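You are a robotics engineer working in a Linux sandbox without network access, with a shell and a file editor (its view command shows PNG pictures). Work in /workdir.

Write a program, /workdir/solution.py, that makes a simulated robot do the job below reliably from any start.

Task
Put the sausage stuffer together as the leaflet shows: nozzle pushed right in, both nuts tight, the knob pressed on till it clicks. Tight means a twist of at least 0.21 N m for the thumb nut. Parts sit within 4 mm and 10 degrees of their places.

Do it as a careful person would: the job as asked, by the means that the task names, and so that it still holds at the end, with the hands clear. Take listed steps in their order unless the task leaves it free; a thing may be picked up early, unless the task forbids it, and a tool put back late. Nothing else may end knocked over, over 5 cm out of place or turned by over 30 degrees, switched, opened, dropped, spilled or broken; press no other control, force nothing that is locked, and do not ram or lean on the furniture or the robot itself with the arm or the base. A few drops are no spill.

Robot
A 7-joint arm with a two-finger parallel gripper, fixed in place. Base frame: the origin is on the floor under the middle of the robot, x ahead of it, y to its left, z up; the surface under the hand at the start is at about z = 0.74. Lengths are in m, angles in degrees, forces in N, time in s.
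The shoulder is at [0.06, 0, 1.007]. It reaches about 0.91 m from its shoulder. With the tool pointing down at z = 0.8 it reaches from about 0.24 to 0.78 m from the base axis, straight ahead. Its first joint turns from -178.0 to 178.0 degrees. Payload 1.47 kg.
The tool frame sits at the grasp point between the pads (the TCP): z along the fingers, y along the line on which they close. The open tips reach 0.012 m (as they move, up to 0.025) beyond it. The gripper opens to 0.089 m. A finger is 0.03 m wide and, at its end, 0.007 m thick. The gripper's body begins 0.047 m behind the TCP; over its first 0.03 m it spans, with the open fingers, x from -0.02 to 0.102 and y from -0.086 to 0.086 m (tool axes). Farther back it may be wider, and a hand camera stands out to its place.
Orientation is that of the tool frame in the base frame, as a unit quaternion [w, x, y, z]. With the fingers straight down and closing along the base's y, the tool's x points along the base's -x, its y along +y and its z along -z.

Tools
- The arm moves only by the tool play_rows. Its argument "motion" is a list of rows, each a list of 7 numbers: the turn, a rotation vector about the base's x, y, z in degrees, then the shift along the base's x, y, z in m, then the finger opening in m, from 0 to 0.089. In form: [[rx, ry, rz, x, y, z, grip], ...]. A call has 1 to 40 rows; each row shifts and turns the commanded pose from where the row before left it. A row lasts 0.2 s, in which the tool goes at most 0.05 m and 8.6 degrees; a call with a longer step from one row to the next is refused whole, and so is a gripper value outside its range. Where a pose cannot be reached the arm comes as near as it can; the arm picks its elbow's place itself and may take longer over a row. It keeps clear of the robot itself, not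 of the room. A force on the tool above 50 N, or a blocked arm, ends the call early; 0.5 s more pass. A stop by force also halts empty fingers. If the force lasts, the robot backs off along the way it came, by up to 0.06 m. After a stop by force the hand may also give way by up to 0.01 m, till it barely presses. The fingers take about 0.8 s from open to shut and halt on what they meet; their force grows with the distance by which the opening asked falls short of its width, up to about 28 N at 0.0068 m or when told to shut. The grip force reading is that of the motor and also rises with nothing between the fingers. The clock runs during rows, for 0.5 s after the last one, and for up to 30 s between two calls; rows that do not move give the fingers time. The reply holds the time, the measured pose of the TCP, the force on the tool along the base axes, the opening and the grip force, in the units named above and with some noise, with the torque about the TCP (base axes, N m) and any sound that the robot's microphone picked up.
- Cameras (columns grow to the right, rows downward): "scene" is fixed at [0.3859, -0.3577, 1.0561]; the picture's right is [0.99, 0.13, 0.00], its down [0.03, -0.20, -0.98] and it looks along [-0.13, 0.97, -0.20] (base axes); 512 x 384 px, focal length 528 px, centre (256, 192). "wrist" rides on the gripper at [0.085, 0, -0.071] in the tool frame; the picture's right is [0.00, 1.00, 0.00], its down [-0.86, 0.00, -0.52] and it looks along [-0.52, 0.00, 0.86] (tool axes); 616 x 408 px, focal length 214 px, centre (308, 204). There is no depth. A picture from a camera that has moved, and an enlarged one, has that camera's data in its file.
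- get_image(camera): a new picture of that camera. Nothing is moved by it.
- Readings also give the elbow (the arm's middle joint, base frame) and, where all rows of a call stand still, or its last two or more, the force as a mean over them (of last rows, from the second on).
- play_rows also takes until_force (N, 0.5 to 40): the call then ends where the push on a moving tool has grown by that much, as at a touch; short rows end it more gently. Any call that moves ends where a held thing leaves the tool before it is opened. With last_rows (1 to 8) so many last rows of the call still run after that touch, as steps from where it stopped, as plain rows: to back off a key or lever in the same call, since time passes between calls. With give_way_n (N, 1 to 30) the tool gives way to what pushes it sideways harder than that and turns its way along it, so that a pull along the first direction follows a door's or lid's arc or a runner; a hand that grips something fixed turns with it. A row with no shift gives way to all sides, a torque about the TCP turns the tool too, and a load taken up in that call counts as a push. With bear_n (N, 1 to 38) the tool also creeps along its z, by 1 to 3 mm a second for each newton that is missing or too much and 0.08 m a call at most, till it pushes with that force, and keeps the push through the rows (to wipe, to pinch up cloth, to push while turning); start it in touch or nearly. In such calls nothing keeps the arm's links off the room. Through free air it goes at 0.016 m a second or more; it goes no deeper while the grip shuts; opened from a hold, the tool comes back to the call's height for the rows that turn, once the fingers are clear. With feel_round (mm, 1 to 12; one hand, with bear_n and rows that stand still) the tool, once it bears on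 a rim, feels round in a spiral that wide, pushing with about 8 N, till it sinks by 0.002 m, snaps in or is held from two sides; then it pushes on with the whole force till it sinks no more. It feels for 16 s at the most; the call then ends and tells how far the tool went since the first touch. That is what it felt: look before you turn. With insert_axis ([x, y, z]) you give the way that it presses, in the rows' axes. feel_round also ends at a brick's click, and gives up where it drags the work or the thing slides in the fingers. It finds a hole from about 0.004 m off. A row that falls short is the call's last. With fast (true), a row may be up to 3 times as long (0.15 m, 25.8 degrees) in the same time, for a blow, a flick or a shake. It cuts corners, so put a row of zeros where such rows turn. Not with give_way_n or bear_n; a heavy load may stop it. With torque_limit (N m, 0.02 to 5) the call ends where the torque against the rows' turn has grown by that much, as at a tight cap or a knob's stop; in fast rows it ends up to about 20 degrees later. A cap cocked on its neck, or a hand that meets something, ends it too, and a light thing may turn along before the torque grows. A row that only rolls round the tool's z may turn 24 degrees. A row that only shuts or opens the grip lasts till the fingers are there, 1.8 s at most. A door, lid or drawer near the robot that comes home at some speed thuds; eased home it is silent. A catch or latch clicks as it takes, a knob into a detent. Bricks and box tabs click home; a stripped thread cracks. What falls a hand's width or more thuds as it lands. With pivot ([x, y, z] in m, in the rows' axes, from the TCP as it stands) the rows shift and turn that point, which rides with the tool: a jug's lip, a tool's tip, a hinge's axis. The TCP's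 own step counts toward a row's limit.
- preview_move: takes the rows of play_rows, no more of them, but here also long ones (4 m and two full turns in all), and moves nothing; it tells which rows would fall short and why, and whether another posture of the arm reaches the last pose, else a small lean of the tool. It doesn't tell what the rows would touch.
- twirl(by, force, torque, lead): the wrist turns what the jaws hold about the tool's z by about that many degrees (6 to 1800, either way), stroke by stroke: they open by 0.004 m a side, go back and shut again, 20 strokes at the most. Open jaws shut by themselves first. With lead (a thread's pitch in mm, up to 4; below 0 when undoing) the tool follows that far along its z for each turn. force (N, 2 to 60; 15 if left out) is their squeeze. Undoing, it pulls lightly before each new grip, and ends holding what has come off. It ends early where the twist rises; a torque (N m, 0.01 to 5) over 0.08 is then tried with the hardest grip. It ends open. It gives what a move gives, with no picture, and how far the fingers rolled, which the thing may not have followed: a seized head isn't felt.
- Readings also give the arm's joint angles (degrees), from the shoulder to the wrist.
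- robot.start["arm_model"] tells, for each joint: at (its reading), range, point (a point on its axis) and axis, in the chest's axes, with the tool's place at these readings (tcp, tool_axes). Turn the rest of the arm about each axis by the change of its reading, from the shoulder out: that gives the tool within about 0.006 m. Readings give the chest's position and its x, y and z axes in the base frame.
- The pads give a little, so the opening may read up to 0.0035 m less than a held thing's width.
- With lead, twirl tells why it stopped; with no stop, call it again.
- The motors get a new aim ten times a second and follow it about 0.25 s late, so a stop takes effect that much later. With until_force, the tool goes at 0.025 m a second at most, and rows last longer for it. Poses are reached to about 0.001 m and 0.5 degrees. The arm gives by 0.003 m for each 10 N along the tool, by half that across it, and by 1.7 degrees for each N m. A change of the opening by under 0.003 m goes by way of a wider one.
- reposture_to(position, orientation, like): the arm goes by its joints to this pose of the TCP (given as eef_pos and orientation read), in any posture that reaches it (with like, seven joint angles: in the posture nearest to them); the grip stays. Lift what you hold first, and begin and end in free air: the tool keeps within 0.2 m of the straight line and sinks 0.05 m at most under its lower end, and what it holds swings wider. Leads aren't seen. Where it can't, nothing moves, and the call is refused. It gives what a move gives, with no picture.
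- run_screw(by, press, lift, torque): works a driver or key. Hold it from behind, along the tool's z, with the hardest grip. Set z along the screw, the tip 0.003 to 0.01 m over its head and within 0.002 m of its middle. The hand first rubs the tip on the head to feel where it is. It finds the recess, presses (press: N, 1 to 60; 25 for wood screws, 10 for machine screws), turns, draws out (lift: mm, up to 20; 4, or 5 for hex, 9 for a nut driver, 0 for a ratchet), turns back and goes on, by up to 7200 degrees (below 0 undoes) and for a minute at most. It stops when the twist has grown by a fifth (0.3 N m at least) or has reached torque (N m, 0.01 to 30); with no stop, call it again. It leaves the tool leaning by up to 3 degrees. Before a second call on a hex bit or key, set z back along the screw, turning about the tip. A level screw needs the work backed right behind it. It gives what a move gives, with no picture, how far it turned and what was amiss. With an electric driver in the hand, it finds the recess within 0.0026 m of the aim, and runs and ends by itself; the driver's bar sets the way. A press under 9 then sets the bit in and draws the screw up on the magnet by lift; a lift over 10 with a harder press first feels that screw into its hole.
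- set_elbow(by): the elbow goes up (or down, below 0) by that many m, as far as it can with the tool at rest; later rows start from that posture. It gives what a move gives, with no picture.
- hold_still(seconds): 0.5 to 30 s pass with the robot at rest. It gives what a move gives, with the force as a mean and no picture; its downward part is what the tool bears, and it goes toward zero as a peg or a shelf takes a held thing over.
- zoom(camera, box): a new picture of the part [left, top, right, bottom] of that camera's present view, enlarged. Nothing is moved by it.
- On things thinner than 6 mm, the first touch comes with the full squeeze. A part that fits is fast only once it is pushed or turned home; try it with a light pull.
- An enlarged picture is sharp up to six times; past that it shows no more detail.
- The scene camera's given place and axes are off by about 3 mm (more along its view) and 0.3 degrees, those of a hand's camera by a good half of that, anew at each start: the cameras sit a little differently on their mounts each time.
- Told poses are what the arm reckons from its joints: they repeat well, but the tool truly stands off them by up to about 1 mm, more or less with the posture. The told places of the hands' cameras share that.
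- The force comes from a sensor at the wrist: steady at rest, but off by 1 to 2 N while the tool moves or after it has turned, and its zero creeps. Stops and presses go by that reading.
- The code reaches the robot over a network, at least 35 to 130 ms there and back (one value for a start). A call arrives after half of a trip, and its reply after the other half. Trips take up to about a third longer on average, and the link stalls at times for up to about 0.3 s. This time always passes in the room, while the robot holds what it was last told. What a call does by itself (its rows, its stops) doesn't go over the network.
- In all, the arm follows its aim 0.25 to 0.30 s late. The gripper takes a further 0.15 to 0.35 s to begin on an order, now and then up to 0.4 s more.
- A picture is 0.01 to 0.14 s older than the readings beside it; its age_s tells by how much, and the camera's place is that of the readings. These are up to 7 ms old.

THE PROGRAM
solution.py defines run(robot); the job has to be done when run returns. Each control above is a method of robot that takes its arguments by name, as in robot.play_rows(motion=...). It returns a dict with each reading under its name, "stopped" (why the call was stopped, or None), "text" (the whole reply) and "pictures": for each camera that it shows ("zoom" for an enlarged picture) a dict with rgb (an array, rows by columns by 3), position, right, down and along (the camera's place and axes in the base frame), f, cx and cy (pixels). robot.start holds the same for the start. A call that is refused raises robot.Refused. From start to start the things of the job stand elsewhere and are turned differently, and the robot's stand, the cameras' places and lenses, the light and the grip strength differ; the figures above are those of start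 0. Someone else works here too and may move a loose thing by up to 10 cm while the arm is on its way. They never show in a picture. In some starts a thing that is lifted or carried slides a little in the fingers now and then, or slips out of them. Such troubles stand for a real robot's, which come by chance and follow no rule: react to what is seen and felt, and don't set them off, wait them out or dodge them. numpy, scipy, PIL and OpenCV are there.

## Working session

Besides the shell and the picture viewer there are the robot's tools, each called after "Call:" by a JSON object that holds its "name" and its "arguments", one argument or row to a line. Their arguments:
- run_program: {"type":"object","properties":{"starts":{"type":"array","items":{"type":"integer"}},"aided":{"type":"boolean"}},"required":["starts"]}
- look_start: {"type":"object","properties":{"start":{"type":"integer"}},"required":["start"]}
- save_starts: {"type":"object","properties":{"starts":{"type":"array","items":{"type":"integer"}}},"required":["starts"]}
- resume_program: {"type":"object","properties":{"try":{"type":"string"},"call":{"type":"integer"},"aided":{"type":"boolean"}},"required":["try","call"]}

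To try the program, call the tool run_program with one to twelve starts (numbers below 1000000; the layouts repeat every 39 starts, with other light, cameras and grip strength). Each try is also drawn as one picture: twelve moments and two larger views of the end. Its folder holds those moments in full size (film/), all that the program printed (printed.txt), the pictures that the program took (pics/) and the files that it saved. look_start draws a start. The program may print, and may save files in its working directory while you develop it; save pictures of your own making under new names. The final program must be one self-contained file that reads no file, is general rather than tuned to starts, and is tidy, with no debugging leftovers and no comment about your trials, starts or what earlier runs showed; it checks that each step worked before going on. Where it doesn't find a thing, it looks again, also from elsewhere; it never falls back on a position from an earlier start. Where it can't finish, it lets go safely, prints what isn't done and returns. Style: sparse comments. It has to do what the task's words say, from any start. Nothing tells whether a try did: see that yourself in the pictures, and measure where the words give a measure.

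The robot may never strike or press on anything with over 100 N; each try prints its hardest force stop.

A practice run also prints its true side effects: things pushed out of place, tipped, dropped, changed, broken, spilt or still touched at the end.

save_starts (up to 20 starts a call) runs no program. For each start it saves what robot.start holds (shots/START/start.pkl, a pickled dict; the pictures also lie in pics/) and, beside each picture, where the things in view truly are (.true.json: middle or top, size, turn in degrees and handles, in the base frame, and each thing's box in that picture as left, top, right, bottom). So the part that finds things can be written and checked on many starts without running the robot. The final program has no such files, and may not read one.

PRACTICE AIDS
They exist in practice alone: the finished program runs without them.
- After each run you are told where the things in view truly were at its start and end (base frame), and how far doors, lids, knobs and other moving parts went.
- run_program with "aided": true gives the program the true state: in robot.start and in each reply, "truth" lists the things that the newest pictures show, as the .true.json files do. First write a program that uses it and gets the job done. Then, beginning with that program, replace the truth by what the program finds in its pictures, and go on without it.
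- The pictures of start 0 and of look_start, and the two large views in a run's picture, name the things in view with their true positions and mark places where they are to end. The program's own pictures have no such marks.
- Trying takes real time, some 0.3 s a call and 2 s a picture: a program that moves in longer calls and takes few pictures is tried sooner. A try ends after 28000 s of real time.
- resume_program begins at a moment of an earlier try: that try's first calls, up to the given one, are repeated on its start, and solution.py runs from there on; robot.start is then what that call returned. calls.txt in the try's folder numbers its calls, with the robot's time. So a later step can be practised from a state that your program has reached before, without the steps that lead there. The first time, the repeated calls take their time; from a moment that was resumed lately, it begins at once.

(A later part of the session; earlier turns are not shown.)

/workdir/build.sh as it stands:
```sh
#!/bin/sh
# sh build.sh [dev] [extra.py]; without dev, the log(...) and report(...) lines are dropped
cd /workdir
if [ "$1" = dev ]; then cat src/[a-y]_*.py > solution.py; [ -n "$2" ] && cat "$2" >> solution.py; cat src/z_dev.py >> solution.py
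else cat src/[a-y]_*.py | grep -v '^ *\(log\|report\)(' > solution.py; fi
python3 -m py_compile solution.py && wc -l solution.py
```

```bash
cd /workdir && cat src/e_plan.py src/z_dev.py
```

```text
# ---------------------------------------------------------------- planning

CRUISE, CLEAR = 0.975, 1.06
LEANS = (0, 10, -10, 20, -20, 30, -30, 45, -45, 60, -60)
ANY_TURN = tuple(range(0, 360, 15))


class Seat(NamedTuple):
    """Where a part goes: its pose on a base, how deep it slides in along its z, and equally good turns."""
    base: Thing
    offset: np.ndarray
    depth: float = 0
    turns: tuple = ANY_TURN

    @property
    def pose(self):
        return self.base.pose @ self.offset

    @property
    def way(self):
        return self.pose[:3, 2] if self.depth else Z

    def turned(self, spin):
        return self._replace(offset=turn(Z * spin, self.offset[:3, 3]) @ self.offset, turns=(0,))


class Plan(NamedTuple):
    pick: np.ndarray
    place: np.ndarray
    seat: Seat
    opening: float


def facing(pose):
    """The bearing of a standing part's x axis or of a lying part's z axis."""
    return np.where(abs(pose[..., 2, 2]) > 0.95, bearing(pose[..., :3, 0]), bearing(pose[..., :3, 2]))


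def raised(pose, by):
    return shift(Z * by) @ pose


class Planner:
    """Chooses grips and routes that keep the hand and its load clear of everything on the bench."""

    def __init__(self, bench):
        self.bench = bench

    def route(self, start, goal, opening, load=None, hold=None, lowest=0):
        """Tool poses from start to goal, no higher than need be; None if the arm cannot do it."""
        ends = station(start), station(goal)
        sweep = ends[1] - ends[0]
        length = np.linalg.norm(difference(start, goal)[1][:2])
        count = int(max(length / 0.02, abs(sweep[1] + sweep[3]) / 8, abs(sweep[4]) / 6)) + 2
        stations = np.linspace(*ends, count)
        obstacles = self.bench.others(load)
        short = length < 0.012 and abs(sweep[1] + sweep[3]) < 8 and abs(sweep[4]) < 8
        most_strain = max(1, posture(start)[1] + 0.05)
        for margin, floor in ((0.028, lowest), (0.028, 0), (0.014, 0), (0.007, 0)):
            heights = np.maximum(min(ends[0][2], ends[1][2]), floor) + np.zeros(count)
            for i, pose in enumerate(at_station(stations)):
                bodies = [hand_at(pose, opening)] + ([Thing('load', load.shape, pose @ hold)] if load else [])
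                heights[i] = max(heights[i], pose[2, 3] + self.bench.rise(bodies, obstacles, margin, margin))
            apart = abs(np.arange(count)[:, None] - np.arange(count))
            heights = (heights - 0.025 * np.maximum(apart - 1, 0)).max(1)
            heights = np.minimum(np.maximum.accumulate(heights), np.maximum.accumulate(heights[::-1])[::-1])
            poses = at_station(np.c_[stations[:, :2], heights, stations[:, 3:]])
            if short or posture(poses)[1].max() < most_strain:
                return [goal] if short else [*poses, goal]
        return None

    def home(self, pose, hang=0):
        """An easy upright pose high over the given one, with room under it for a load that hangs that far."""
        return self.lookout(pose[:3, 3], CLEAR + hang, np.clip(station(pose)[3], -100, 100))

    def hover(self, part, pick, opening):
        """The pose over the pick with the finger tips just above the part."""
        return raised(pick, part.points[:, 2].max() + 0.02 - hand_at(pick, opening).points[:, 2].min())

    def grips(self, part, tilt):
        """Ways to take the part that let it be set down at the tilt.

        Each is a tool pose, the tool's lean at the other end, how far the part will drop there, and a cost.
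        """
        axis, upright = part.pose[:3, 2], abs(part.pose[2, 2]) > 0.95
        azimuths = ANY_TURN if upright and not part.oblong else facing(part.pose) + np.array([0, 180])
        alongs = (0,) if upright or part is self.bench.nozzle else np.array([0, 5, -5, 10, -10]) * MM
        corners = hand_shape(round(part.width / MM)).edges[:, 0]
        reach = finger_reach(part.width)
        for held, azimuth in product(part.held[:1] if upright else part.held, azimuths):
            line = apply(part.pose, np.outer(np.linspace(*held, 12), Z))
            slope = np.degrees(np.arctan2(axis @ heading(azimuth), axis[2]))
            for swung, lean in product({round(wrap(slope - tilt), 3), round(wrap(slope + tilt), 3)}, LEANS):
                righting = abs(swung) > 15
                if abs(lean + swung) > 64 or abs(lean) > 45 and not righting:
                    continue
                new_up = Z @ turn(heading(azimuth - 90) * swung)[:3, :3]
                for along, drop in product(alongs, (0, 5 * MM)[:1 + righting]):
                    pose = tool_pose(line.mean(0) + axis * along, azimuth, lean) @ shift(Z * (0.02 - reach))
                    if righting:
                        low = (part.points @ new_up).min() - (apply(pose, corners) @ new_up).min()
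                        pose = shift(new_up * max(low + 2 * MM - drop, 0)) @ pose
                    points = apply(pose, corners)
                    pose = raised(pose, max((self.bench.ground(points, 2 * MM) + 2.5 * MM - points[:, 2]).max(), 0))
                    x, _, z = apply(inverse(pose), line).T
                    covered = ((abs(x) < 0.014) & (z < reach - 1.5 * MM)).mean() * np.ptp(held)
                    off_balance = abs(held.mean() - part.held[-1].mean())
                    if covered > 4.5 * MM:
                        yield (pose, lean + swung, drop,
                               2 * ramp(covered, 10 * MM, 4 * MM) + 20 * (abs(along) + off_balance) + 100 * drop)

    def room(self, tools, width, obstacles, load=None):
        """The cost of how near the open hand comes to the obstacles, and the opening to use."""
        for cost, spare, margin in ((0, 20, 12), (0.5, 16, 7), (1.5, 10, 3)):
            opening = min(width + spare * MM, WIDE_OPEN)
            if all(self.bench.rise([hand_at(tool, opening)], obstacles, margin * MM, 0.5 * MM) <= 0 for tool in tools) \
                    and (load is None or self.bench.rise([hand_at(tools[0], opening)], [load], MM, 0.5 * MM) <= 0):
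                return cost, opening
        return np.inf, None

    def plan(self, part, seats, tool):
        """The best way to bring the part to one of the seats, or None. tool: where the hand is now."""
        grips = seats and list(self.grips(part, angle_between(seats[0].pose[:3, 2], Z)))
        if not grips:
            return None
        picks, leans, drops, costs = (np.array(column) for column in zip(*grips))
        holds = inverse(picks) @ part.pose
        hovers = np.array([self.hover(part, pick, part.width) for pick in picks])
        strain = np.maximum(posture(picks)[1], posture(hovers)[1])
        costs = costs + np.where(strain < 1, 2 * strain ** 2, np.inf) + 0.03 * (abs(station(picks)[:, 4]) + abs(leans))
        costs += 0.001 * (abs(station(picks)[:, 3] - station(tool)[3]) + 1.5 * abs(station(picks)[:, 3]))
        if part is self.bench.barrel:
            costs += 2 * ramp(angle_between(picks[:, :3, 0] * [1, 1, 0], -part.pose[:3, 1]), 90, 150)

        spots = [seat.turned(spin) for seat in seats for spin in seat.turns]
        targets = np.array([spot.pose for spot in spots])
        azimuths = facing(targets) - facing(tool_pose(np.zeros(3), 0, leans) @ holds)[:, None]
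        places = tool_pose(np.zeros(3), azimuths, leans[:, None])
        places[..., :3, 3] = targets[:, :3, 3] - (places @ holds[:, None])[..., :3, 3]
        places[..., 2, 3] += drops[:, None]
        entries = places.copy()
        entries[..., :3, 3] += seats[0].way * (seats[0].depth + 0.015)
        strain = np.maximum(posture(places)[1], posture(entries)[1])
        costs = costs[:, None] + np.where(strain < 1, 2 * strain ** 2, np.inf)
        costs += 0.001 * (abs(station(places)[..., 3] - station(picks)[:, 3:4]) + abs(station(places)[..., 3]))
        costs += np.linalg.norm(targets[:, :3, 3] - part.centre, axis=1)

        obstacles = self.bench.others(part)
        loose = self.bench.loose(part) if seats[0].depth else obstacles
        at_pick, best, best_cost, tests, routes = {}, None, np.inf, 0, 0
        for i, j in zip(*np.unravel_index(np.argsort(costs, axis=None), costs.shape)):
            if costs[i, j] >= best_cost or tests > 500 or routes > 25:
                break
            if i not in at_pick:
                at_pick[i] = self.room([picks[i]], part.width, obstacles, part)
                if at_pick[i][1] and not self.route(self.home(hovers[i]), hovers[i], at_pick[i][1]):
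                    at_pick[i] = np.inf, None
            cost, opening = costs[i, j] + at_pick[i][0], at_pick[i][1]
            if cost >= best_cost:
                continue
            tests += 1
            cost += self.room([places[i, j], entries[i, j]], part.width, obstacles)[0]
            loads = [Thing('load', part.shape, pose @ holds[i]) for pose in (places[i, j], entries[i, j])]
            if cost >= best_cost or self.bench.rise(loads, loose, 8 * MM, -2 * MM) > 0:
                continue
            routes += 1
            if self.route(picks[i], entries[i, j], part.width, part, holds[i]):
                best, best_cost = Plan(picks[i], places[i, j], spots[j], opening), cost
        return best

    def feasible(self, part, seats, tool, cleared):
        """Whether there would be a plan with the cleared parts out of the way."""
        poses = [other.pose for other in cleared]
        for other in cleared:
            other.pose = None
        plan = self.plan(part, seats, tool)
        for other, pose in zip(cleared, poses):
            other.pose = pose
        return plan is not None

    def corridor(self):
        """Points along the way by which the nozzle comes in."""
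        return apply(self.bench.frame.pose, np.outer(np.linspace(0.05, 0.165, 12), -Y))

    def parking(self, part, tilt, avoid=()):
        """Free seats on the board for the part at the given tilt."""
        board, rotation = self.bench.board, turn(X * tilt)
        outline = apply(rotation, part.shape.points)
        extent = np.hypot(outline[:, 0], outline[:, 1]).max() if tilt == 0 or part.radius < 0.04 else 0.06
        taken = np.concatenate([self.corridor(), *(thing.points[::3] for thing in (*self.bench.others(part), *avoid))])
        choices = []
        for x in np.arange(-0.39, 0.4, 0.03):
            for y in np.arange(-0.09, 0.1, 0.03):
                spot = apply(board.pose, np.array([x, y, 0]))
                gap = np.linalg.norm((taken - spot)[:, :2], axis=1).min() - extent
                radius = np.linalg.norm((spot - SHOULDER)[:2])
                if gap > 0.02 and abs(y) + extent < 0.15:
                    cost = np.linalg.norm(spot - part.centre) + 8 * max(0.07 - gap, 0) + 3 * max(abs(radius - 0.45) - 0.09, 0)
                    choices.append((cost, x, y))
        return [Seat(board, shift([x, y, -outline[:, 2].min()]) @ rotation) for _, x, y in sorted(choices)[:12:2]]

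    def stages(self, part, seats, tool):
        """Seats on the board from which the part, left the way up that it is, can be brought to the seats."""
        now, found = part.pose, []
        for seat, spin in product(self.parking(part, part.resting_tilt)[:3], range(0, 360, 30)):
            part.pose = seat.turned(spin).pose
            if len(found) < 8 and self.feasible(part, seats, tool, self.bench.loose(part)):
                found.append(seat.turned(spin))
        part.pose = now
        return found

    def within_grasp(self, part, obstacles):
        return any(posture(pose)[1] < 1 and self.room([pose], part.width, obstacles)[0] < 1
                   for pose, *_ in self.grips(part, part.resting_tilt))

    def lookout(self, point, height, side, lean=0):
        """A pose over the point, or as near to that as the arm comes with ease."""
        radius, direction = station(tool_pose(point, 0))[:2]
        height = max([height] + [thing.points[:, 2].max() + 0.045 for thing in self.bench.others()])
        detours = sorted(np.arange(-0.4, 0.3, 0.02), key=abs)
        poses = at_station(np.array([(radius + detour, direction, height, side, lean) for detour in detours]))
        return poses[np.argmax(posture(poses)[1] < 0.6)]


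# ======== development hooks (not part of the final program)
import pickle as _pk, time as _tm, sys as _sys
from PIL import Image as _Im
_LOG = open('log.txt', 'w', buffering=1)
def log(*a): print(*a, file=_LOG)
_N = [0]; _T0 = _tm.time(); _TRUTH = {}
def _note_truth(r):
    for t in r.get('truth') or []: pass
    if r.get('truth'): _TRUTH['now'] = r['truth']
class _Robot:
    def __init__(s, r):
        s.r = r; s.Refused = r.Refused; s.start = r.start; s.last = r.start; s.n = 0
        _note_truth(r.start)
    def __getattr__(s, name):
        def f(**k):
            r = getattr(s.r, name)(**k); s.n += 1; _note_truth(r)
            fr = _sys._getframe(1); names = []
            while fr and len(names) < 12:
                names.append(fr.f_code.co_name); fr = fr.f_back
            who = '<'.join([n for n in names if n not in ('call', 'play', '<genexpr>', 'follow', '<listcomp>', 'run', '_run', '<module>', '_run_code', '_run_module_as_main')][:3])
            if name in ('get_image', 'zoom'):
                p = list(r['pictures'].values())[-1] if name == 'get_image' else r['pictures']['zoom']
                _pk.dump(dict(pic=p, pos=s.last['eef_pos'], quat=s.last['orientation'], grip=s.last['grip_width'], truth=r.get('truth'), camera=k['camera'], who=who, mount=_JOB[0].arm.wrist_view.mount.copy()), open(f'v{s.n:03d}.pkl', 'wb'))
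                log(f'  #{s.n} pic {k["camera"]} f={p["f"]:.0f} {who}')
            elif 'eef_pos' in r:
                s.last = r
                extra = [l for l in r['text'].split('\n') if l.split(':')[0] not in ('time_s', 'eef_pos', 'orientation', 'contact_force', 'moment', 'grip_width', 'grip_force', 'joint angles', 'elbow', 'chest position', 'chest axes', "joints allow a turn about the tool's z of", 'mean force', 'stops so far') and l != r['stopped'] and l]
                log(f'  #{s.n} {who} t={r["time_s"]:.0f}/{_tm.time()-_T0:.0f} p={r["eef_pos"]} F={r["contact_force"]} g={r["grip_width"]} q={[round(x) for x in r["joint angles"]]}', (r['stopped'] or '')[:70], *extra)
            return r
        return f
_JOB = []
_init = Job.__init__
def _init2(self, robot): _JOB.append(self); _init(self, robot)
Job.__init__ = _init2
_run = run
def run(robot):
    _run(_Robot(robot))
def report(part, tag):
    if part.pose is None: return log(f'   @ {part.name} {tag} none')
    tr = [t for t in _TRUTH.get('now', []) if t['name'].split()[-1] == part.name.split()[-1]]
    msg = f'   @ {part.name} {tag} c={np.round(part.centre * 1000, 1)} tilt={part.tilt:.1f} yaw={bearing(part.pose[:3, 0]):.1f}'
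    if tr:
        t = min(tr, key=lambda t: np.linalg.norm(t['centre'] - part.centre))
        msg += f" ERR={np.round((part.centre - t['centre']) * 1000, 1)} true tilt={t['tilt']} yaw={t['yaw']}"
    log(msg)
```

```bash
cd /workdir && cat src/f_job.py
```

```text
# ---------------------------------------------------------------- the job

TIGHTENING = 0.3
THREAD_PITCH = 1.25
TWIRL_SIDE = 120


class Job:
    def __init__(self, robot):
        self.arm, self.bench = Arm(robot), Bench()
        self.planner = Planner(self.bench)
        self.load = None        # the part in the fingers
        self.hold = None        # its pose in the tool frame
        self.imprint = None     # how it looked when it was gripped
        self.frame_lost = True

    # ------------------------------------------------------------ moving

    def route(self, start, goal):
        load = self.load
        return self.planner.route(start, goal, load.width if load else self.arm.opening, load, self.hold,
                                  0 if load else CRUISE)

    def home(self, pose):
        return self.planner.home(pose, apply(self.hold, self.load.shape.points)[:, 2].max() if self.load else 0)

    def go(self, goal):
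        """Takes the hand toward goal, straight or else high over everything; True if it arrived."""
        arm = self.arm
        legs = [self.route(arm.aim, goal)]
        if None in legs:
            stops = arm.aim, self.home(arm.aim), self.home(goal), goal
            legs = [self.route(*ends) for ends in zip(stops, stops[1:])]
        if None in legs:
            raise Upset('there is no free way')
        arm.follow(sum(legs, []), 0.03 if self.load else 0.045, rest=1)
        return np.linalg.norm(difference(arm.pose, goal)[1]) < 6 * MM

    def travel(self, goal):
        """Goes to goal. If the elbow has wandered to the side, it is first brought back up in free air."""
        arm = self.arm
        if (self.load or abs(arm.reading['joint angles'][2]) < 75) and self.go(goal):
            return
        home = self.home(arm.aim)
        self.go(home)
        arm.repose(home)
        if not self.go(goal):
            raise Upset('the hand did not arrive')

    def withdraw(self):
        """Sets down what the fingers still hold, opens them a little and goes straight up."""
        arm = self.arm
        if self.load:
            self.load.pose = self.load = None
            with suppress(Upset):
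                arm.feel(Z * (TABLE_TOP - arm.aim[2, 3]))
        with suppress(Upset):
            if arm.opening == 0 and arm.width > 3 * MM:
                arm.grip(arm.width + 0.012)
            rises = np.arange(0, CLEAR - arm.aim[2, 3], 0.005)
            arm.nudge(Z * max((rise for rise in rises if posture(raised(arm.aim, rise))[1] < 1), default=0), 0.02)

    # ------------------------------------------------------------ looking

    def views_round(self, points, margin, sides):
        """Pictures of the points from above, with the camera on each of these sides."""
        arm, views = self.arm, []
        for side in sorted(sides, reverse=bool(station(arm.aim)[3] > 0)):
            self.travel(self.planner.lookout(np.reshape(points, (-1, 3)).mean(0), CRUISE, side))
            if arm.opening < WIDE_OPEN:
                arm.grip(WIDE_OPEN)
            views.append(arm.look(points, margin))
        return views

    def overlook(self, x, height, turned):
        """Takes the camera over the board, x from its middle."""
        board = self.bench.board.pose
        spot = apply(board, np.array([x, -0.04, 0]))
        side = wrap(bearing(board[:3, 1]) - bearing(spot - SHOULDER))
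        self.travel(self.planner.lookout(spot, height, np.clip(side + turned, -130, 130), 15))

    def find_board(self):
        arm = self.arm
        arm.repose(self.planner.lookout(arm.pose[:3, 3], 1.08, 0))
        views = [arm.wrist_view, arm.scene_view]
        for direction in (0, 60, -60):
            if self.bench.find_board(views):
                return
            arm.repose(self.planner.lookout(SHOULDER + heading(direction) * 0.45, 1.12, 0, 15))
            views.append(arm.look())
        if not self.bench.find_board(views):
            raise Failure('the board is not to be seen')

    def find_frame(self):
        """Finds the frame and, while it is bare, calibrates the hand's camera on it."""
        bench, frame = self.bench, self.bench.frame
        for part in (frame, *bench.built()):
            part.pose = None
        for x in (0, -0.15, 0.15):
            self.overlook(x, 1.05, 0)
            views = [self.arm.look()]
            bench.find_board(views)
            found = bench.search(frame, views)
            if found and found[0][0] > FOUND:
                break
        else:
            raise Failure('the frame is not to be seen')
        frame.pose = found[0][1]
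        views = self.views_round(frame.points, 0, (-110, 0, 110))
        bench.sharpen(frame, views, True)
        fit(frame, views, [], ON_BENCH, COARSE, calibrate=not bench.built())
        for part in bench.built():
            part.pose = part.seat.pose
        self.frame_lost = bench.score(frame, views)[0] < FOUND
        report(frame, f'found {bench.score(frame, views)[0]:.2f} mount {np.round(views[0].mount[:3, 3] * 1000, 1)}')
        if self.frame_lost:
            raise Upset('the frame is not where it was')

    def locate(self, wary):
        """Searches the bench, from more and more sides, for whatever is lost."""
        arm, bench = self.arm, self.bench
        if bench.board.pose is None:
            self.find_board()
        if self.frame_lost:
            self.find_frame()
        for height, turned, stops in ((1.05, 0, (0.25, 0, -0.25)), (1.0, 70, (-0.3, -0.1, 0.1, 0.3)),
                                      (1.0, -70, (0.3, 0.1, -0.1, -0.3))):
            if all(part.pose is not None for part in bench.parts):
                return
            views = []
            for x in stops:
                self.overlook(x, height, turned)
                corners = [(x + dx, dy, dz) for dx in (-0.22, 0.22) for dy in (-0.19, 0.16) for dz in (0, 0.08)]
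                views.append(arm.look(apply(bench.board.pose, np.array(corners))))
            fit(bench.board, views, bench.others(), (0, 0, 1, 0.01, 0.01, 0), COARSE)
            for part in bench.parts:
                if part.pose is None:
                    self.identify(part, views, wary or part is bench.barrel)
            if bench.cradle.pose is None and bench.nozzle.pose is not None:
                nozzle = bench.nozzle.pose
                bench.cradle.pose = shift(nozzle[:3, 3]) @ turn(Z * (facing(nozzle) + 90)) @ turn(X * 90)
        lost = [part.name for part in bench.parts if part.pose is None]
        if lost:
            raise Failure('not to be seen: ' + ', '.join(lost))

    def identify(self, part, views, wary):
        for score, pose in self.bench.search(part, views)[:4]:
            part.pose, part.views = pose, []
            report(part, f'candidate {score:.2f}')
            as_usual = abs(part.tilt - part.tilts[0]) < 5 and self.bench.on_board(part)
            if as_usual and score > 0.55 and not wary or self.study(part):
                return

    def study(self, part):
        """Works out from two sides how the part lies; False if it is not there."""
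        bench, centre = self.bench, part.centre
        part.views = self.views_round(centre, part.radius + 0.02, (-80, 80))
        score, part.pose = bench.match(part, part.views, centre, 8 * part.grain, (*part.tilts, 68, 112))
        if part.pose is not None and part.level:
            flat, flat_score = part.pose, bench.score(part, part.views)[0]
            fit(part, part.views, bench.others(part), ANY_WAY, COARSE)
            gain = bench.score(part, part.views)[0] - flat_score
            log('   free fit', round(gain, 2), round(part.tilt, 1))
            score, part.pose = (score + gain, part.pose) if gain > 0.08 and not part.level else (score, flat)
        report(part, f'studied {score:.2f}')
        if score < FOUND:
            part.pose = None
        return part.pose is not None

    def refit(self, part):
        """Corrects a loose part's pose by a close picture."""
        bench, before = self.bench, part.pose
        view = self.arm.look(part.points, 4 * MM)
        fit(part, [view] if part.level else [*part.views, view], bench.others(part),
            ON_BENCH if part.level else ANY_WAY, COARSE)
        moved = np.linalg.norm(part.centre - apply(before, part.middle))
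        report(part, f'refit {bench.score(part, [view])[0]:.2f} moved {moved * 1000:.1f}')
        if bench.score(part, [view])[0] < np.interp(moved / MM, (2, 6, 8), (HINT, FOUND, 1)) and not self.study(part):
            raise Upset(f'the {part.name} is not where it was')

    def check_surroundings(self, part):
        """Makes sure that the things round the part still stand where they were seen."""
        bench, view = self.bench, self.arm.look()
        for other in (bench.frame, *bench.loose(part)):
            score, share = bench.score(other, [view], grain=4 * MM)
            if np.linalg.norm(other.centre - part.centre) < 0.25 and share > 0.6 and score < HINT:
                log('   missing', other.name, round(score, 2), round(share, 2))
                self.frame_lost = other is bench.frame
                if self.frame_lost or not self.study(other):
                    raise Upset(f'the {other.name} is not where it was')

    def refit_assembly(self, views):
        """Corrects the pose of all that is built so far."""
        bench, frame = self.bench, self.bench.frame
        fit(frame, views, bench.others(), (0, 0, 2, 3 * MM, 3 * MM, 0), riders=bench.built())
        score, share = bench.score(frame, views)
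        report(frame, f'assembly {score:.2f} {share:.2f}')
        if share > 0.4 and score < HINT:
            self.frame_lost = True
            raise Upset('the frame is not where it was')

    def look_at_load(self):
        self.load.pose = self.arm.pose @ self.hold
        return self.arm.look(self.load.points, 0.012)

    def check_hold(self):
        """Follows the part if it has slid in the fingers."""
        arm, load = self.arm, self.load
        if arm.width < load.width - 6 * MM:
            raise Slip(f'the {load.name} is out of the fingers')
        view = self.look_at_load()
        load.pose = self.imprint.track(load.pose, view)
        log('   hold', load.name, round(self.imprint.support(load.pose, view), 2), *[np.round(v * k, 1) for v, k in zip(difference(self.hold, inverse(arm.pose) @ load.pose), (1, 1000))])
        report(load, 'held')
        self.hold = inverse(arm.pose) @ load.pose

    # ------------------------------------------------------------ handling

    def choose(self, part, seats):
        """A plan to bring the part to a seat, after moving aside what stands in the way."""
        planner, tool = self.planner, self.arm.aim
        chosen = planner.plan(part, seats, tool)
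        blockers = sorted(self.bench.loose(part), key=lambda other: -np.linalg.norm(other.centre - part.centre))
        if not chosen and planner.feasible(part, seats, tool, blockers):
            for other in list(blockers):
                if planner.feasible(part, seats, tool, [blocker for blocker in blockers if blocker is not other]):
                    blockers.remove(other)
            for other in blockers:
                self.park(other, [part])
            chosen = planner.plan(part, seats, tool)
        if not chosen:
            part.pose = None
            raise Upset(f'the {part.name} cannot be reached')
        return chosen

    def take(self, part, seats):
        """Grips the part in a way that suits one of the seats, and returns that seat."""
        arm, planner = self.arm, self.planner
        plan = self.choose(part, seats)
        for approach in range(4):
            arm.opening = min(arm.opening, plan.opening)
            self.travel(planner.hover(part, plan.pick, plan.opening))
            if arm.opening < plan.opening:
                arm.grip(plan.opening)
            self.refit(part)
            if approach == 0:
                self.check_surroundings(part)
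            plan = self.choose(part, seats)
            hover = planner.hover(part, plan.pick, plan.opening)
            spin, slide = difference(arm.aim, hover)
            if np.linalg.norm(slide) < 0.01 and np.linalg.norm(spin) < 8:
                break
        else:
            raise Upset(f'the {part.name} does not keep still')
        arm.opening = plan.opening
        arm.follow([hover], 0.015, rest=2)
        if arm.feel(difference(hover, plan.pick)[1]) and arm.pose[2, 3] > plan.pick[2, 3] + 2 * MM:
            part.pose = None
            raise Upset(f'the fingers met something on the way to the {part.name}')
        arm.grip(0)
        if abs(arm.width - part.width) > 4 * MM:
            part.pose = None
            raise Upset(f'the fingers missed the {part.name}')
        self.load, self.hold, part.views = part, self.centred(part, inverse(arm.pose) @ part.pose), []
        self.imprint = Imprint(part, self.look_at_load())
        report(part, f'gripped, {len(self.imprint.rows)} edges')
        return plan.seat

    @staticmethod
    def centred(part, hold):
        """The part's pose in the tool frame once the pads have squared it up."""
        middle = Z * np.clip(apply(inverse(hold), Z * 0.01)[2], part.held.min(), part.held.max())
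        for axis in (2, 0)[:1 + part.oblong]:
            squared = swing(hold[:3, axis], hold[:3, axis] * [1, 0, 1])
            hold = shift(apply(hold, middle)) @ squared @ shift(-apply(hold, middle)) @ hold
        return shift(-Y * apply(hold, middle)[1]) @ hold

    def entry(self, seat, gap):
        """The tool pose with the load that far before the seat's mouth."""
        return shift(seat.way * (seat.depth + gap)) @ seat.pose @ inverse(self.hold)

    def offset(self, seat):
        return difference(seat.pose, self.arm.pose @ self.hold)[1]

    def shortfall(self, seat):
        return self.offset(seat) @ seat.way

    def over(self, seat):
        return np.linalg.norm(np.cross(self.offset(seat), seat.way)) < 8 * MM

    def lift(self, seat):
        """Takes the load up a little or, if it is at the seat, back from there."""
        if not self.over(seat):
            self.arm.nudge(Z * 0.03, 0.008)
        elif self.arm.feel(seat.way * (seat.depth + 0.015 - self.shortfall(seat)), 2 * TOUCH):
            raise Upset(f'the {self.load.name} is stuck')

    def slide_in(self, seat):
        """Pushes the load toward its seat, feeling round for the way in wherever it catches."""
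        arm, caught = self.arm, np.inf
        while True:
            arm.feel(-seat.way * (self.shortfall(seat) + 6 * MM), stride=0.002 if seat.way[2] > 0.9 else 0.001)
            log('   short', self.load.name, round(self.shortfall(seat) * 1000, 1))
            if not seat.depth or not 2.5 * MM < self.shortfall(seat) < caught - 2 * MM:
                return
            caught = self.shortfall(seat)
            arm.play(np.zeros((2, 6)), bear_n=10, feel_round=3, insert_axis=(-seat.way).tolist())

    def insert(self, seat):
        """Brings the load to the seat and puts it in."""
        arm, bench = self.arm, self.bench
        self.travel(self.entry(seat, 0.015))
        for _ in range(3):
            self.check_hold()
            if seat.depth:
                views = [arm.look(apply(seat.pose, Z * seat.depth), max(self.load.radius, 0.05))]
                self.refit_assembly(views)
                fit(seat.base, views, bench.others(), (0, 0, 1, 0.5 * MM, 0.5 * MM, 0), FINE[1:])
                report(seat.base, 'as base')
            arm.place_exactly(self.entry(seat, 0.004 if seat.depth else 0.01))
            self.slide_in(seat)
            if self.shortfall(seat) > 2.5 * MM:
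                self.check_hold()
            if self.shortfall(seat) < (3 * MM if seat.depth else 8 * MM):
                return
            self.lift(seat)
        raise Upset(f'the {self.load.name} does not go in')

    def release(self):
        arm, part, others = self.arm, self.load, self.bench.others(self.load)
        part.pose, self.load = arm.pose @ self.hold, None
        arm.grip(self.planner.room([arm.pose], part.width, others)[1] or part.width + 0.01)
        top = max(thing.points[:, 2].max() for thing in (part, *others)
                  if np.linalg.norm((thing.centre - part.centre)[:2]) < 0.01)
        arm.nudge(Z * (top + 0.015 - arm.hand.points[:, 2].min()))

    def carry(self, part, seats):
        """Moves the part to one of the seats and returns that seat. If it cannot, it puts the part back."""
        seat, board = self.take(part, seats), self.bench.board
        origin = Seat(board, inverse(board.pose) @ part.pose)
        try:
            self.lift(seat)
            self.check_hold()
            self.insert(seat)
        except Slip:
            part.pose = self.load = None
            if not seat.depth or not self.over(seat):
                raise
            self.withdraw()
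            part.pose = seat.pose
            return seat
        except Upset:
            self.lift(seat)
            self.insert(origin)
            self.release()
            self.settle(part, origin)
            raise
        self.release()
        return seat

    def bring(self, part, seats):
        """Carries the part to a seat, by way of another spot if no one grip will do."""
        if not self.planner.feasible(part, seats, self.arm.aim, self.bench.loose(part)):
            self.settle(part, self.carry(part, self.planner.stages(part, seats, self.arm.aim)))
        return self.carry(part, seats)

    def settle(self, part, seat):
        """Sees how a part that was set down on the board has come to rest."""
        part.pose = seat.pose
        if part.level and part is not self.bench.barrel:
            self.refit(part)
        elif not self.study(part):
            raise Upset(f'the {part.name} is not where it was put')

    def park(self, part, avoid=()):
        self.settle(part, self.carry(part, self.planner.parking(part, part.resting_tilt, avoid)))

    def make_room(self, part, seat):
        """Moves away the parts that could not be taken any more with this one in its seat."""
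        bench = self.bench
        built = [*bench.others(*bench.loose()), Thing(part.name, part.shape, seat.pose)]
        for other in bench.loose(part):
            if np.linalg.norm(other.centre - bench.frame.centre) < 0.22 and not self.planner.within_grasp(other, built):
                self.park(other)

    # ------------------------------------------------------------ the steps

    def verify(self, part, seat):
        """Checks from two sides that the part sits in its seat, and counts it as built in."""
        bench = self.bench
        views = part.views = self.views_round(part.points, 0.02, (-110, 110))
        self.refit_assembly(views)
        others, shifts = bench.others(part), np.outer(np.arange(-4 * MM, seat.depth + 4 * MM, MM), seat.way)
        scores, _ = likeness(part.shape, seat.pose, views, others, 1.5 * MM, shifts, 300)
        part.pose = shift(shifts[scores.argmax()]) @ seat.pose
        fit(part, views, others, ANY_WAY, COARSE)
        spin, slide = difference(seat.pose, part.pose)
        log('   verify', part.name, np.round(spin, 1), np.round(slide * 1000, 1), round(bench.score(part, views)[0], 2))
        report(part, 'verified')
        if bench.score(part, views)[0] < 0.8 * FOUND:
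            part.pose = part.seat = None
            raise Upset(f'the {part.name} is not to be seen in its place')
        if slide @ seat.way > 2.5 * MM or angle_between(part.pose[:3, 2], seat.way) > 8 \
                or part is bench.barrel and abs(spin[2]) > 3.5:
            raise Upset(f'the {part.name} does not sit right')
        if seat.way[2] > 0.9:
            part.pose = seat.pose
            fit(part, views, others, (0, 0, 4, 2 * MM, 2 * MM, 0))
            report(part, 'seated')
        part.seat = seat

    def install(self, part, seat):
        self.make_room(part, seat)
        for tilt, beyond in ((90, 120), (0, 10)):
            if part.tilts[0] == 0 and part.tilt > beyond:
                self.settle(part, self.bring(part, self.planner.parking(part, tilt)))
        self.verify(part, self.bring(part, [seat]))

    def screw_on(self, nut, x):
        arm, frame = self.arm, self.bench.frame
        if not nut.seat:
            self.install(nut, Seat(frame, shift([x, 0, 146 * MM]), 7 * MM))
        spot = apply(frame.pose, np.array([x, 0, 170 * MM]))
        arm.opening = nut.width + 0.014
        self.travel(tool_pose(spot + Z * 0.035, bearing(spot - SHOULDER) + TWIRL_SIDE))
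        if arm.feel(-Z * 0.035):
            raise Upset(f'the fingers met something on the way to the {nut.name}')
        for _ in range(6):
            arm.call('twirl', by=1800, force=15, torque=TIGHTENING, lead=THREAD_PITCH)
            tight = 'rose to the torque' in arm.reading['text']
            arm.unwind(np.r_[arm.pose[:2, 3], spot[2]], TWIRL_SIDE)
            if tight:
                break
        arm.nudge(Z * 0.04)
        self.verify(nut, Seat(frame, shift([x, 0, 138 * MM]), 15 * MM))
        if not tight:
            raise Upset(f'the {nut.name} does not come tight')

    def press_on(self, knob):
        arm = self.arm
        if not knob.seat:
            arm.clicked = False
            self.install(knob, Seat(self.bench.piston, shift(Z * 157 * MM), 10 * MM))
        for force in (15, 25, 35):
            if not arm.clicked:
                top = apply(knob.pose, Z * 34 * MM)
                self.travel(tool_pose(top + Z * 0.045, bearing(top - SHOULDER)))
                arm.grip(0)
                arm.feel(-Z * 0.04, force, 0.001)
                arm.nudge(Z * 0.03)
        if not arm.clicked:
            raise Failure('the knob does not click')

    def steps(self):
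        bench = self.bench
        frame, barrel, piston = bench.frame, bench.barrel, bench.piston
        return [
            ('barrel in the frame', self.install, barrel, Seat(frame, shift(Z * 14 * MM), 14 * MM, (0,))),
            ('nozzle pushed in', self.install, bench.nozzle, Seat(barrel, OUTLET @ shift(Z * 33.5 * MM), 18 * MM, (0,))),
            ('piston in the barrel', self.install, piston, Seat(barrel, shift(Z * 4 * MM), 106 * MM)),
            ('crossbar on the posts', self.install, bench.crossbar, Seat(frame, shift(Z * 125 * MM), 60 * MM, (0, 180))),
            ('first nut tight', self.screw_on, bench.nuts[0], POST_X),
            ('second nut tight', self.screw_on, bench.nuts[1], -POST_X),
            ('stop ring on the rod', self.install, bench.ring, Seat(piston, shift(Z * 120 * MM), 47 * MM)),
            ('knob clicked on', self.press_on, bench.knob),
        ]

    def attempt(self, step, *arguments):
        for tries in range(6):
            try:
                self.locate(wary=tries > 0)
                return step(*arguments)
            except Upset as upset:
                print(f'trying again: {upset}')
                self.withdraw()
        raise Failure('a step went wrong too often')


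def run(robot):
    job = Job(robot)
    steps = job.steps()
    try:
        while steps:
            log('STEP', steps[0][0])
            job.attempt(*steps[0][1:])
            steps.pop(0)
        print('The stuffer is put together.')
    except (Failure, robot.Refused) as reason:
        print(f'Stopped: {reason}. Not done: ' + ', '.join(step[0] for step in steps))
    job.withdraw()
```

```bash
cd /workdir && sh build.sh dev && cat t_plan.py && nproc
```

```text
1652 solution.py
from vt import *
import os
log=lambda *a:None
def truths(s):
    tr={}
    for f in glob.glob(f'shots/{s}/**/*.true.json',recursive=True):
        j=json.load(open(f))
        for t in (j if isinstance(j,list) else j.get('things',j)): tr[(t['name'],tuple(t['centre']))]=t
    for f in glob.glob(f'runs/016_start{s}/v*.pkl'):
        for t in pickle.load(open(f,'rb'))['truth'] or []: tr[(t['name'],tuple(t['centre']))]=t
    out=[]
    for t in tr.values():
        if not any(o['name']==t['name'] and np.linalg.norm(np.subtract(o['centre'],t['centre']))<0.01 for o in out): out.append(t)
    return out
def bench_of(s):
    b=Bench(); tr=truths(s)
    f=[t for t in tr if 'frame' in t['name']]
    if not f: return None
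    b.frame.pose=from_truth(f[0]).pose
    b.board.pose=b.frame.pose@shift([0,-0.03,0])
    b.nozzle.pose=b.frame.pose@shift([-0.27,0,0.017])@turn(X*90); b.cradle.pose=b.nozzle.pose
    for p in b.parts[1:]:
        c=[t for t in tr if t['name'].split()[-1]==p.name.split()[-1]]
        if c and p is not b.nozzle:
            t=c[0]; tr.remove(t); p.pose=from_truth(t).pose
            if t['tilt']>5:
                a=np.radians(t['tilt']); p.pose=shift(t['centre'])@swing(Z,-b.board.pose[:3,1]*np.sin(a)+Z*np.cos(a))@shift(-p.middle)
    return b
if __name__=='__main__':
  for s in map(int,sys.argv[1:]):
    b=bench_of(s)
    if b is None: print(s,'no frame'); continue
    pl=Planner(b); tool=pl.lookout(b.frame.centre,1.0,0); fr=b.frame
    seq=[(b.barrel,Seat(fr,shift(Z*.014),.014,(0,))),(b.nozzle,Seat(b.barrel,OUTLET@shift(Z*.0335),.018,(0,))),(b.piston,Seat(b.barrel,shift(Z*.004),.106)),(b.crossbar,Seat(fr,shift(Z*.125),.06,(0,180))),
      (b.nuts[0],Seat(fr,shift([POST_X,0,.146]),.007)),(b.nuts[1],Seat(fr,shift([-POST_X,0,.146]),.007)),(b.ring,Seat(b.piston,shift(Z*.12),.047)),(b.knob,Seat(b.piston,shift(Z*.157),.01))]
    out=[]
    for p,seat in seq:
        if p.pose is not None:
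            t0=time.time()
            if p.tilts[0]==0 and p.tilt>10:
                plan=pl.plan(p,pl.parking(p,0),tool); out.append(f'{p.name} TIPPED '+('no' if not plan else f'{station(plan.pick)[[0,3,4]].round(2)}>{station(plan.place)[[0,3,4]].round(2)}'))
            else:
                plan=pl.plan(p,[seat],tool); tag=''
                if not plan: tag="BLOCKED(%s) "%pl.feasible(p,[seat],tool,b.loose(p))
                f=lambda T:'%.2f/%.0f/%.0f'%tuple(station(T)[[0,3,4]])
                out.append(f'{p.name[-6:]} {tag}'+('NONE' if not plan else f'{f(plan.pick)}>{f(plan.place)} o{(plan.opening-p.width)*1000:.0f}')+f' {time.time()-t0:.0f}s')
                if plan: tool=plan.place
        p.pose=seat.pose; p.seat=seat
    print(s,' | '.join(out),flush=True)
2
```

```bash
cd /workdir && (OMP_NUM_THREADS=1 timeout 500 python3 t_plan.py 0 1 2 3 4 5 6 7 8 9 10 11 12 > tmp/p1.txt 2>&1 & OMP_NUM_THREADS=1 timeout 500 python3 t_plan.py 13 14 15 16 17 18 19 20 21 22 23 24 25 > tmp/p2.txt 2>&1; wait); cat tmp/p1.txt tmp/p2.txt | cut -c1-420
```

```text
0 barrel BLOCKED(False) NONE 2s | nozzle BLOCKED(True) NONE 0s | piston 0.50/6/0>0.61/-2/0 o20 0s | ossbar 0.59/-75/-0>0.61/-107/-0 o20 0s | st nut 0.50/-25/0>0.60/-22/-0 o20 0s | second nut TIPPED no | p ring 0.44/-1/0>0.61/7/0 o20 0s | knob 0.44/-2/0>0.61/-2/0 o20 0s
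1 barrel 0.34/-44/0>0.43/113/-0 o20 0s | nozzle BLOCKED(True) NONE 0s | piston 0.33/10/0>0.43/2/-0 o20 0s | ossbar 0.50/-29/0>0.43/-102/-0 o20 0s | st nut 0.36/-100/-0>0.42/-42/-0 o20 0s | nd nut 0.33/-14/-0>0.45/-13/-0 o20 0s | p ring 0.24/-22/0>0.43/-21/0 o20 0s | knob 0.37/1/-0>0.43/-5/-0 o20 0s
2 barrel 0.40/81/10>0.46/67/10 o20 0s | nozzle 0.59/129/-10>0.39/151/-10 o16 0s | piston 0.31/7/0>0.46/-3/-0 o20 0s | ossbar 0.47/-28/-0>0.46/66/0 o20 0s | st nut 0.35/-11/0>0.44/-1/-0 o20 0s | nd nut 0.25/2/0>0.49/2/0 o20 0s | p ring 0.44/-3/0>0.46/-1/0 o20 0s | knob 0.31/7/0>0.46/1/-0 o20 0s
3 barrel 0.70/16/10>0.66/-92/10 o20 0s | nozzle 0.74/142/-10>0.58/162/-10 o16 0s | piston 0.59/4/10>0.66/-3/10 o20 1s | ossbar 0.69/-14/0>0.66/74/0 o20 0s | first nut TIPPED [   0.43 -174.65  -10.  ]>[   0.53 -125.79   47.  ] | nd nut 0.57/6/10>0.68/-8/10 o20 0s | p ring 0.50/-32/10>0.66/-14/10 o20 0s | knob 0.49/-43/10>0.66/-25/10 o20 0s
4 barrel BLOCKED(False) NONE 2s | nozzle BLOCKED(True) NONE 0s | piston 0.53/3/0>0.61/8/-0 o20 0s | ossbar 0.57/-37/0>0.61/-107/-0 o20 0s | st nut 0.44/-2/0>0.60/-2/0 o20 0s | nd nut 0.50/2/0>0.64/-9/0 o20 0s | p ring 0.49/-43/-0>0.61/-35/-0 o20 0s | knob 0.46/-2/0>0.61/-0/0 o20 0s
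5 barrel 0.67/129/-0>0.58/116/-0 o20 0s | nozzle 0.63/145/-10>0.49/170/-10 o16 0s | piston 0.45/5/0>0.58/-3/0 o20 0s | ossbar 0.64/-22/0>0.58/-99/-0 o20 0s | st nut 0.50/-70/0>0.57/-40/0 o20 0s | nd nut 0.47/-9/-0>0.59/-0/0 o20 0s | p ring 0.42/2/0>0.58/1/0 o20 0s | knob 0.51/3/-0>0.58/-1/0 o20 0s
6 barrel 0.47/-25/10>0.55/-110/10 o20 0s | nozzle 0.63/140/-10>0.47/164/-10 o16 0s | piston 0.66/-4/0>0.55/-2/0 o20 0s | ossbar 0.56/-62/0>0.55/-104/-0 o20 0s | st nut 0.39/0/0>0.54/-2/0 o20 0s | nd nut 0.42/-6/0>0.57/-1/0 o20 0s | p ring 0.50/156/0>0.55/46/-0 o20 0s | knob 0.45/0/-0>0.55/0/0 o20 0s
7 barrel 0.41/-65/10>0.52/-113/10 o20 0s | nozzle 0.63/134/-10>0.44/156/-10 o16 0s | piston 0.33/8/0>0.52/1/-0 o20 0s | ossbar 0.49/13/0>0.52/69/-0 o20 0s | st nut 0.41/134/0>0.50/4/-0 o20 0s | nd nut 0.34/6/0>0.55/6/-0 o20 0s | p ring 0.66/21/0>0.52/2/0 o20 0s | knob 0.33/3/0>0.52/-5/0 o20 0s
8 barrel 0.64/-39/10>0.54/-118/10 o20 0s | nozzle 0.67/131/-10>0.47/150/-10 o16 0s | piston 0.40/5/0>0.54/1/-0 o20 0s | ossbar 0.50/88/-0>0.54/64/-0 o20 0s | st nut 0.37/4/0>0.52/16/0 o20 0s | nd nut 0.31/9/0>0.57/-1/0 o20 0s | p ring 0.33/-3/0>0.54/3/-0 o20 0s | knob 0.38/-4/0>0.54/4/0 o20 0s
9 barrel 0.61/93/10>0.50/80/10 o20 0s | nozzle BLOCKED(True) NONE 0s | piston 0.34/-5/0>0.50/-2/0 o20 0s | ossbar 0.53/37/0>0.50/75/-0 o20 0s | st nut 0.32/9/0>0.49/11/0 o20 0s | nd nut 0.37/8/0>0.53/11/-0 o20 0s | p ring BLOCKED(False) NONE 2s | knob 0.36/0/-0>0.50/5/0 o20 0s
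10 barrel 0.56/89/10>0.44/77/10 o20 0s | nozzle 0.55/132/-10>0.36/157/-10 o16 0s | piston 0.41/8/0>0.44/4/0 o20 0s | ossbar 0.26/-70/-0>0.44/-108/0 o20 0s | st nut 0.33/-58/-0>0.43/-55/0 o20 0s | nd nut 0.35/-6/0>0.47/9/0 o20 0s | p ring 0.55/26/0>0.44/2/0 o20 0s | knob 0.38/8/0>0.44/-0/0 o20 0s
11 barrel 0.30/71/10>0.38/86/10 o20 0s | nozzle 0.48/132/0>0.30/163/0 o10 0s | piston 0.40/10/0>0.38/6/0 o20 0s | ossbar 0.45/-0/-0>0.38/76/0 o20 0s | st nut 0.26/6/0>0.37/9/0 o20 0s | nd nut 0.31/2/-0>0.40/-14/-0 o20 0s | p ring 0.20/-8/-10>0.38/-14/-10 o20 0s | knob 0.35/2/-0>0.38/1/-0 o20 0s
12 barrel 0.25/-12/0>0.42/52/0 o20 0s | nozzle 0.48/140/-10>0.34/173/-10 o16 0s | piston 0.28/10/0>0.42/-1/0 o20 0s | ossbar 0.50/19/0>0.42/85/0 o20 0s | st nut 0.34/7/0>0.42/-1/0 o20 0s | nd nut 0.31/6/-0>0.43/-4/-0 o20 0s | p ring 0.33/3/0>0.42/1/0 o20 0s | knob 0.39/-4/-0>0.42/-1/-0 o20 0s
13 no frame
14 no frame
15 barrel 0.44/-74/10>0.55/-109/10 o20 0s | nozzle 0.63/140/0>0.47/164/-0 o10 0s | piston 0.38/2/0>0.55/6/0 o20 0s | ossbar 0.57/68/-0>0.55/76/0 o20 0s | st nut 0.36/-1/0>0.54/-2/0 o20 0s | nd nut 0.37/-45/0>0.57/-6/0 o20 0s | p ring 0.47/164/0>0.55/92/0 o10 2s | knob 0.40/8/0>0.55/1/-0 o20 0s
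16 barrel 0.32/20/0>0.44/110/0 o20 0s | nozzle 0.55/132/-10>0.36/157/-10 o16 0s | piston 0.42/8/0>0.44/-1/0 o20 0s | ossbar 0.52/-1/0>0.44/72/0 o20 0s | st nut 0.32/-4/0>0.43/-3/0 o20 0s | nd nut 0.24/-8/0>0.47/-15/0 o20 0s | p ring 0.39/60/0>0.44/32/0 o10 1s | knob 0.35/6/-0>0.44/-0/0 o20 0s
17 barrel 0.49/91/10>0.38/81/10 o20 0s | nozzle 0.48/132/0>0.30/163/0 o10 0s | piston 0.38/4/0>0.38/2/-0 o20 0s | ossbar 0.39/-34/0>0.38/-104/-0 o20 0s | st nut 0.24/-53/-10>0.37/-14/-10 o20 0s | second nut TIPPED [   0.22 -140.02    0.  ]>[  0.42 -85.54  56.  ] | stop ring TIPPED [  0.28 -54.64  60.  ]>[  0.38 -30.85 -30.  ] | knob 0.30/5/-0>0.38/2/0 o20 0s
18 barrel 0.33/1/10>0.46/70/10 o20 0s | nozzle 0.59/129/-10>0.39/151/-10 o16 0s | piston 0.51/10/-0>0.46/6/0 o20 0s | ossbar 0.45/76/-0>0.46/66/0 o20 0s | st nut 0.30/6/-0>0.44/-1/-0 o20 0s | second nut TIPPED no | p ring 0.44/-100/-10>0.46/-16/-10 o16 1s | knob 0.27/-11/-0>0.46/-6/0 o20 0s
19 barrel 0.29/2/0>0.40/102/0 o20 0s | nozzle 0.52/128/-10>0.32/154/-10 o16 0s | piston 0.40/7/-0>0.40/10/0 o20 0s | ossbar 0.22/67/-0>0.40/69/0 o20 0s | st nut 0.29/60/0>0.38/56/-0 o16 0s | nd nut 0.21/8/-10>0.42/11/-10 o20 0s | p ring 0.48/4/0>0.40/-4/0 o20 0s | knob 0.26/-5/-0>0.40/-8/-0 o20 0s
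20 barrel 0.51/98/10>0.42/90/10 o20 0s | nozzle 0.48/140/-10>0.34/173/-10 o16 0s | piston 0.43/-1/0>0.42/-4/0 o20 0s | ossbar 0.50/86/0>0.42/85/0 o20 0s | st nut 0.29/3/0>0.42/7/0 o20 0s | nd nut 0.40/-55/-0>0.43/-28/0 o20 0s | p ring 0.42/2/0>0.42/4/0 o20 0s | knob 0.41/-1/-0>0.42/-7/0 o20 0s
21 barrel 0.34/-19/10>0.42/-97/10 o20 0s | nozzle 0.48/140/-10>0.34/173/-10 o16 0s | piston 0.52/-5/0>0.42/-2/0 o20 0s | ossbar BLOCKED(False) NONE 0s | st nut 0.38/-3/-0>0.42/4/0 o20 0s | nd nut 0.35/-4/-0>0.43/3/0 o20 0s | p ring 0.53/45/0>0.42/21/0 o20 0s | knob 0.45/-4/-0>0.42/-1/-0 o20 0s
22 barrel 0.68/76/10>0.57/61/10 o20 0s | nozzle 0.67/137/-10>0.49/158/-10 o16 0s | piston 0.37/-3/0>0.57/-1/0 o20 0s | ossbar BLOCKED(False) NONE 0s | st nut 0.43/-8/0>0.55/-1/0 o20 0s | nd nut 0.44/-43/0>0.59/-37/-0 o20 0s | p ring 0.54/-2/0>0.57/1/0 o20 0s | knob 0.46/-5/-0>0.57/-3/0 o20 0s
23 barrel 0.61/93/10>0.50/80/10 o20 0s | nozzle 0.59/137/-10>0.42/162/-10 o16 0s | piston 0.36/7/0>0.50/-0/0 o20 0s | ossbar 0.55/28/0>0.50/75/-0 o20 0s | st nut 0.35/3/0>0.49/4/0 o20 0s | nd nut 0.42/6/0>0.53/16/-0 o20 0s | p ring 0.58/-8/0>0.50/-4/-0 o20 0s | knob 0.38/4/-0>0.50/-4/0 o20 0s
24 no frame
25 barrel 0.50/-13/10>0.66/73/10 o20 0s | nozzle 0.74/142/-10>0.58/162/-10 o16 0s | piston 0.62/0/10>0.66/3/10 o20 1s | ossbar 0.71/-3/10>0.66/74/10 o20 0s | st nut 0.54/1/0>0.65/-1/-0 o20 0s | nd nut 0.50/33/10>0.68/24/10 o20 0s | p ring 0.58/4/10>0.66/-13/10 o20 0s | knob 0.50/-30/10>0.66/-10/10 o20 0s
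```

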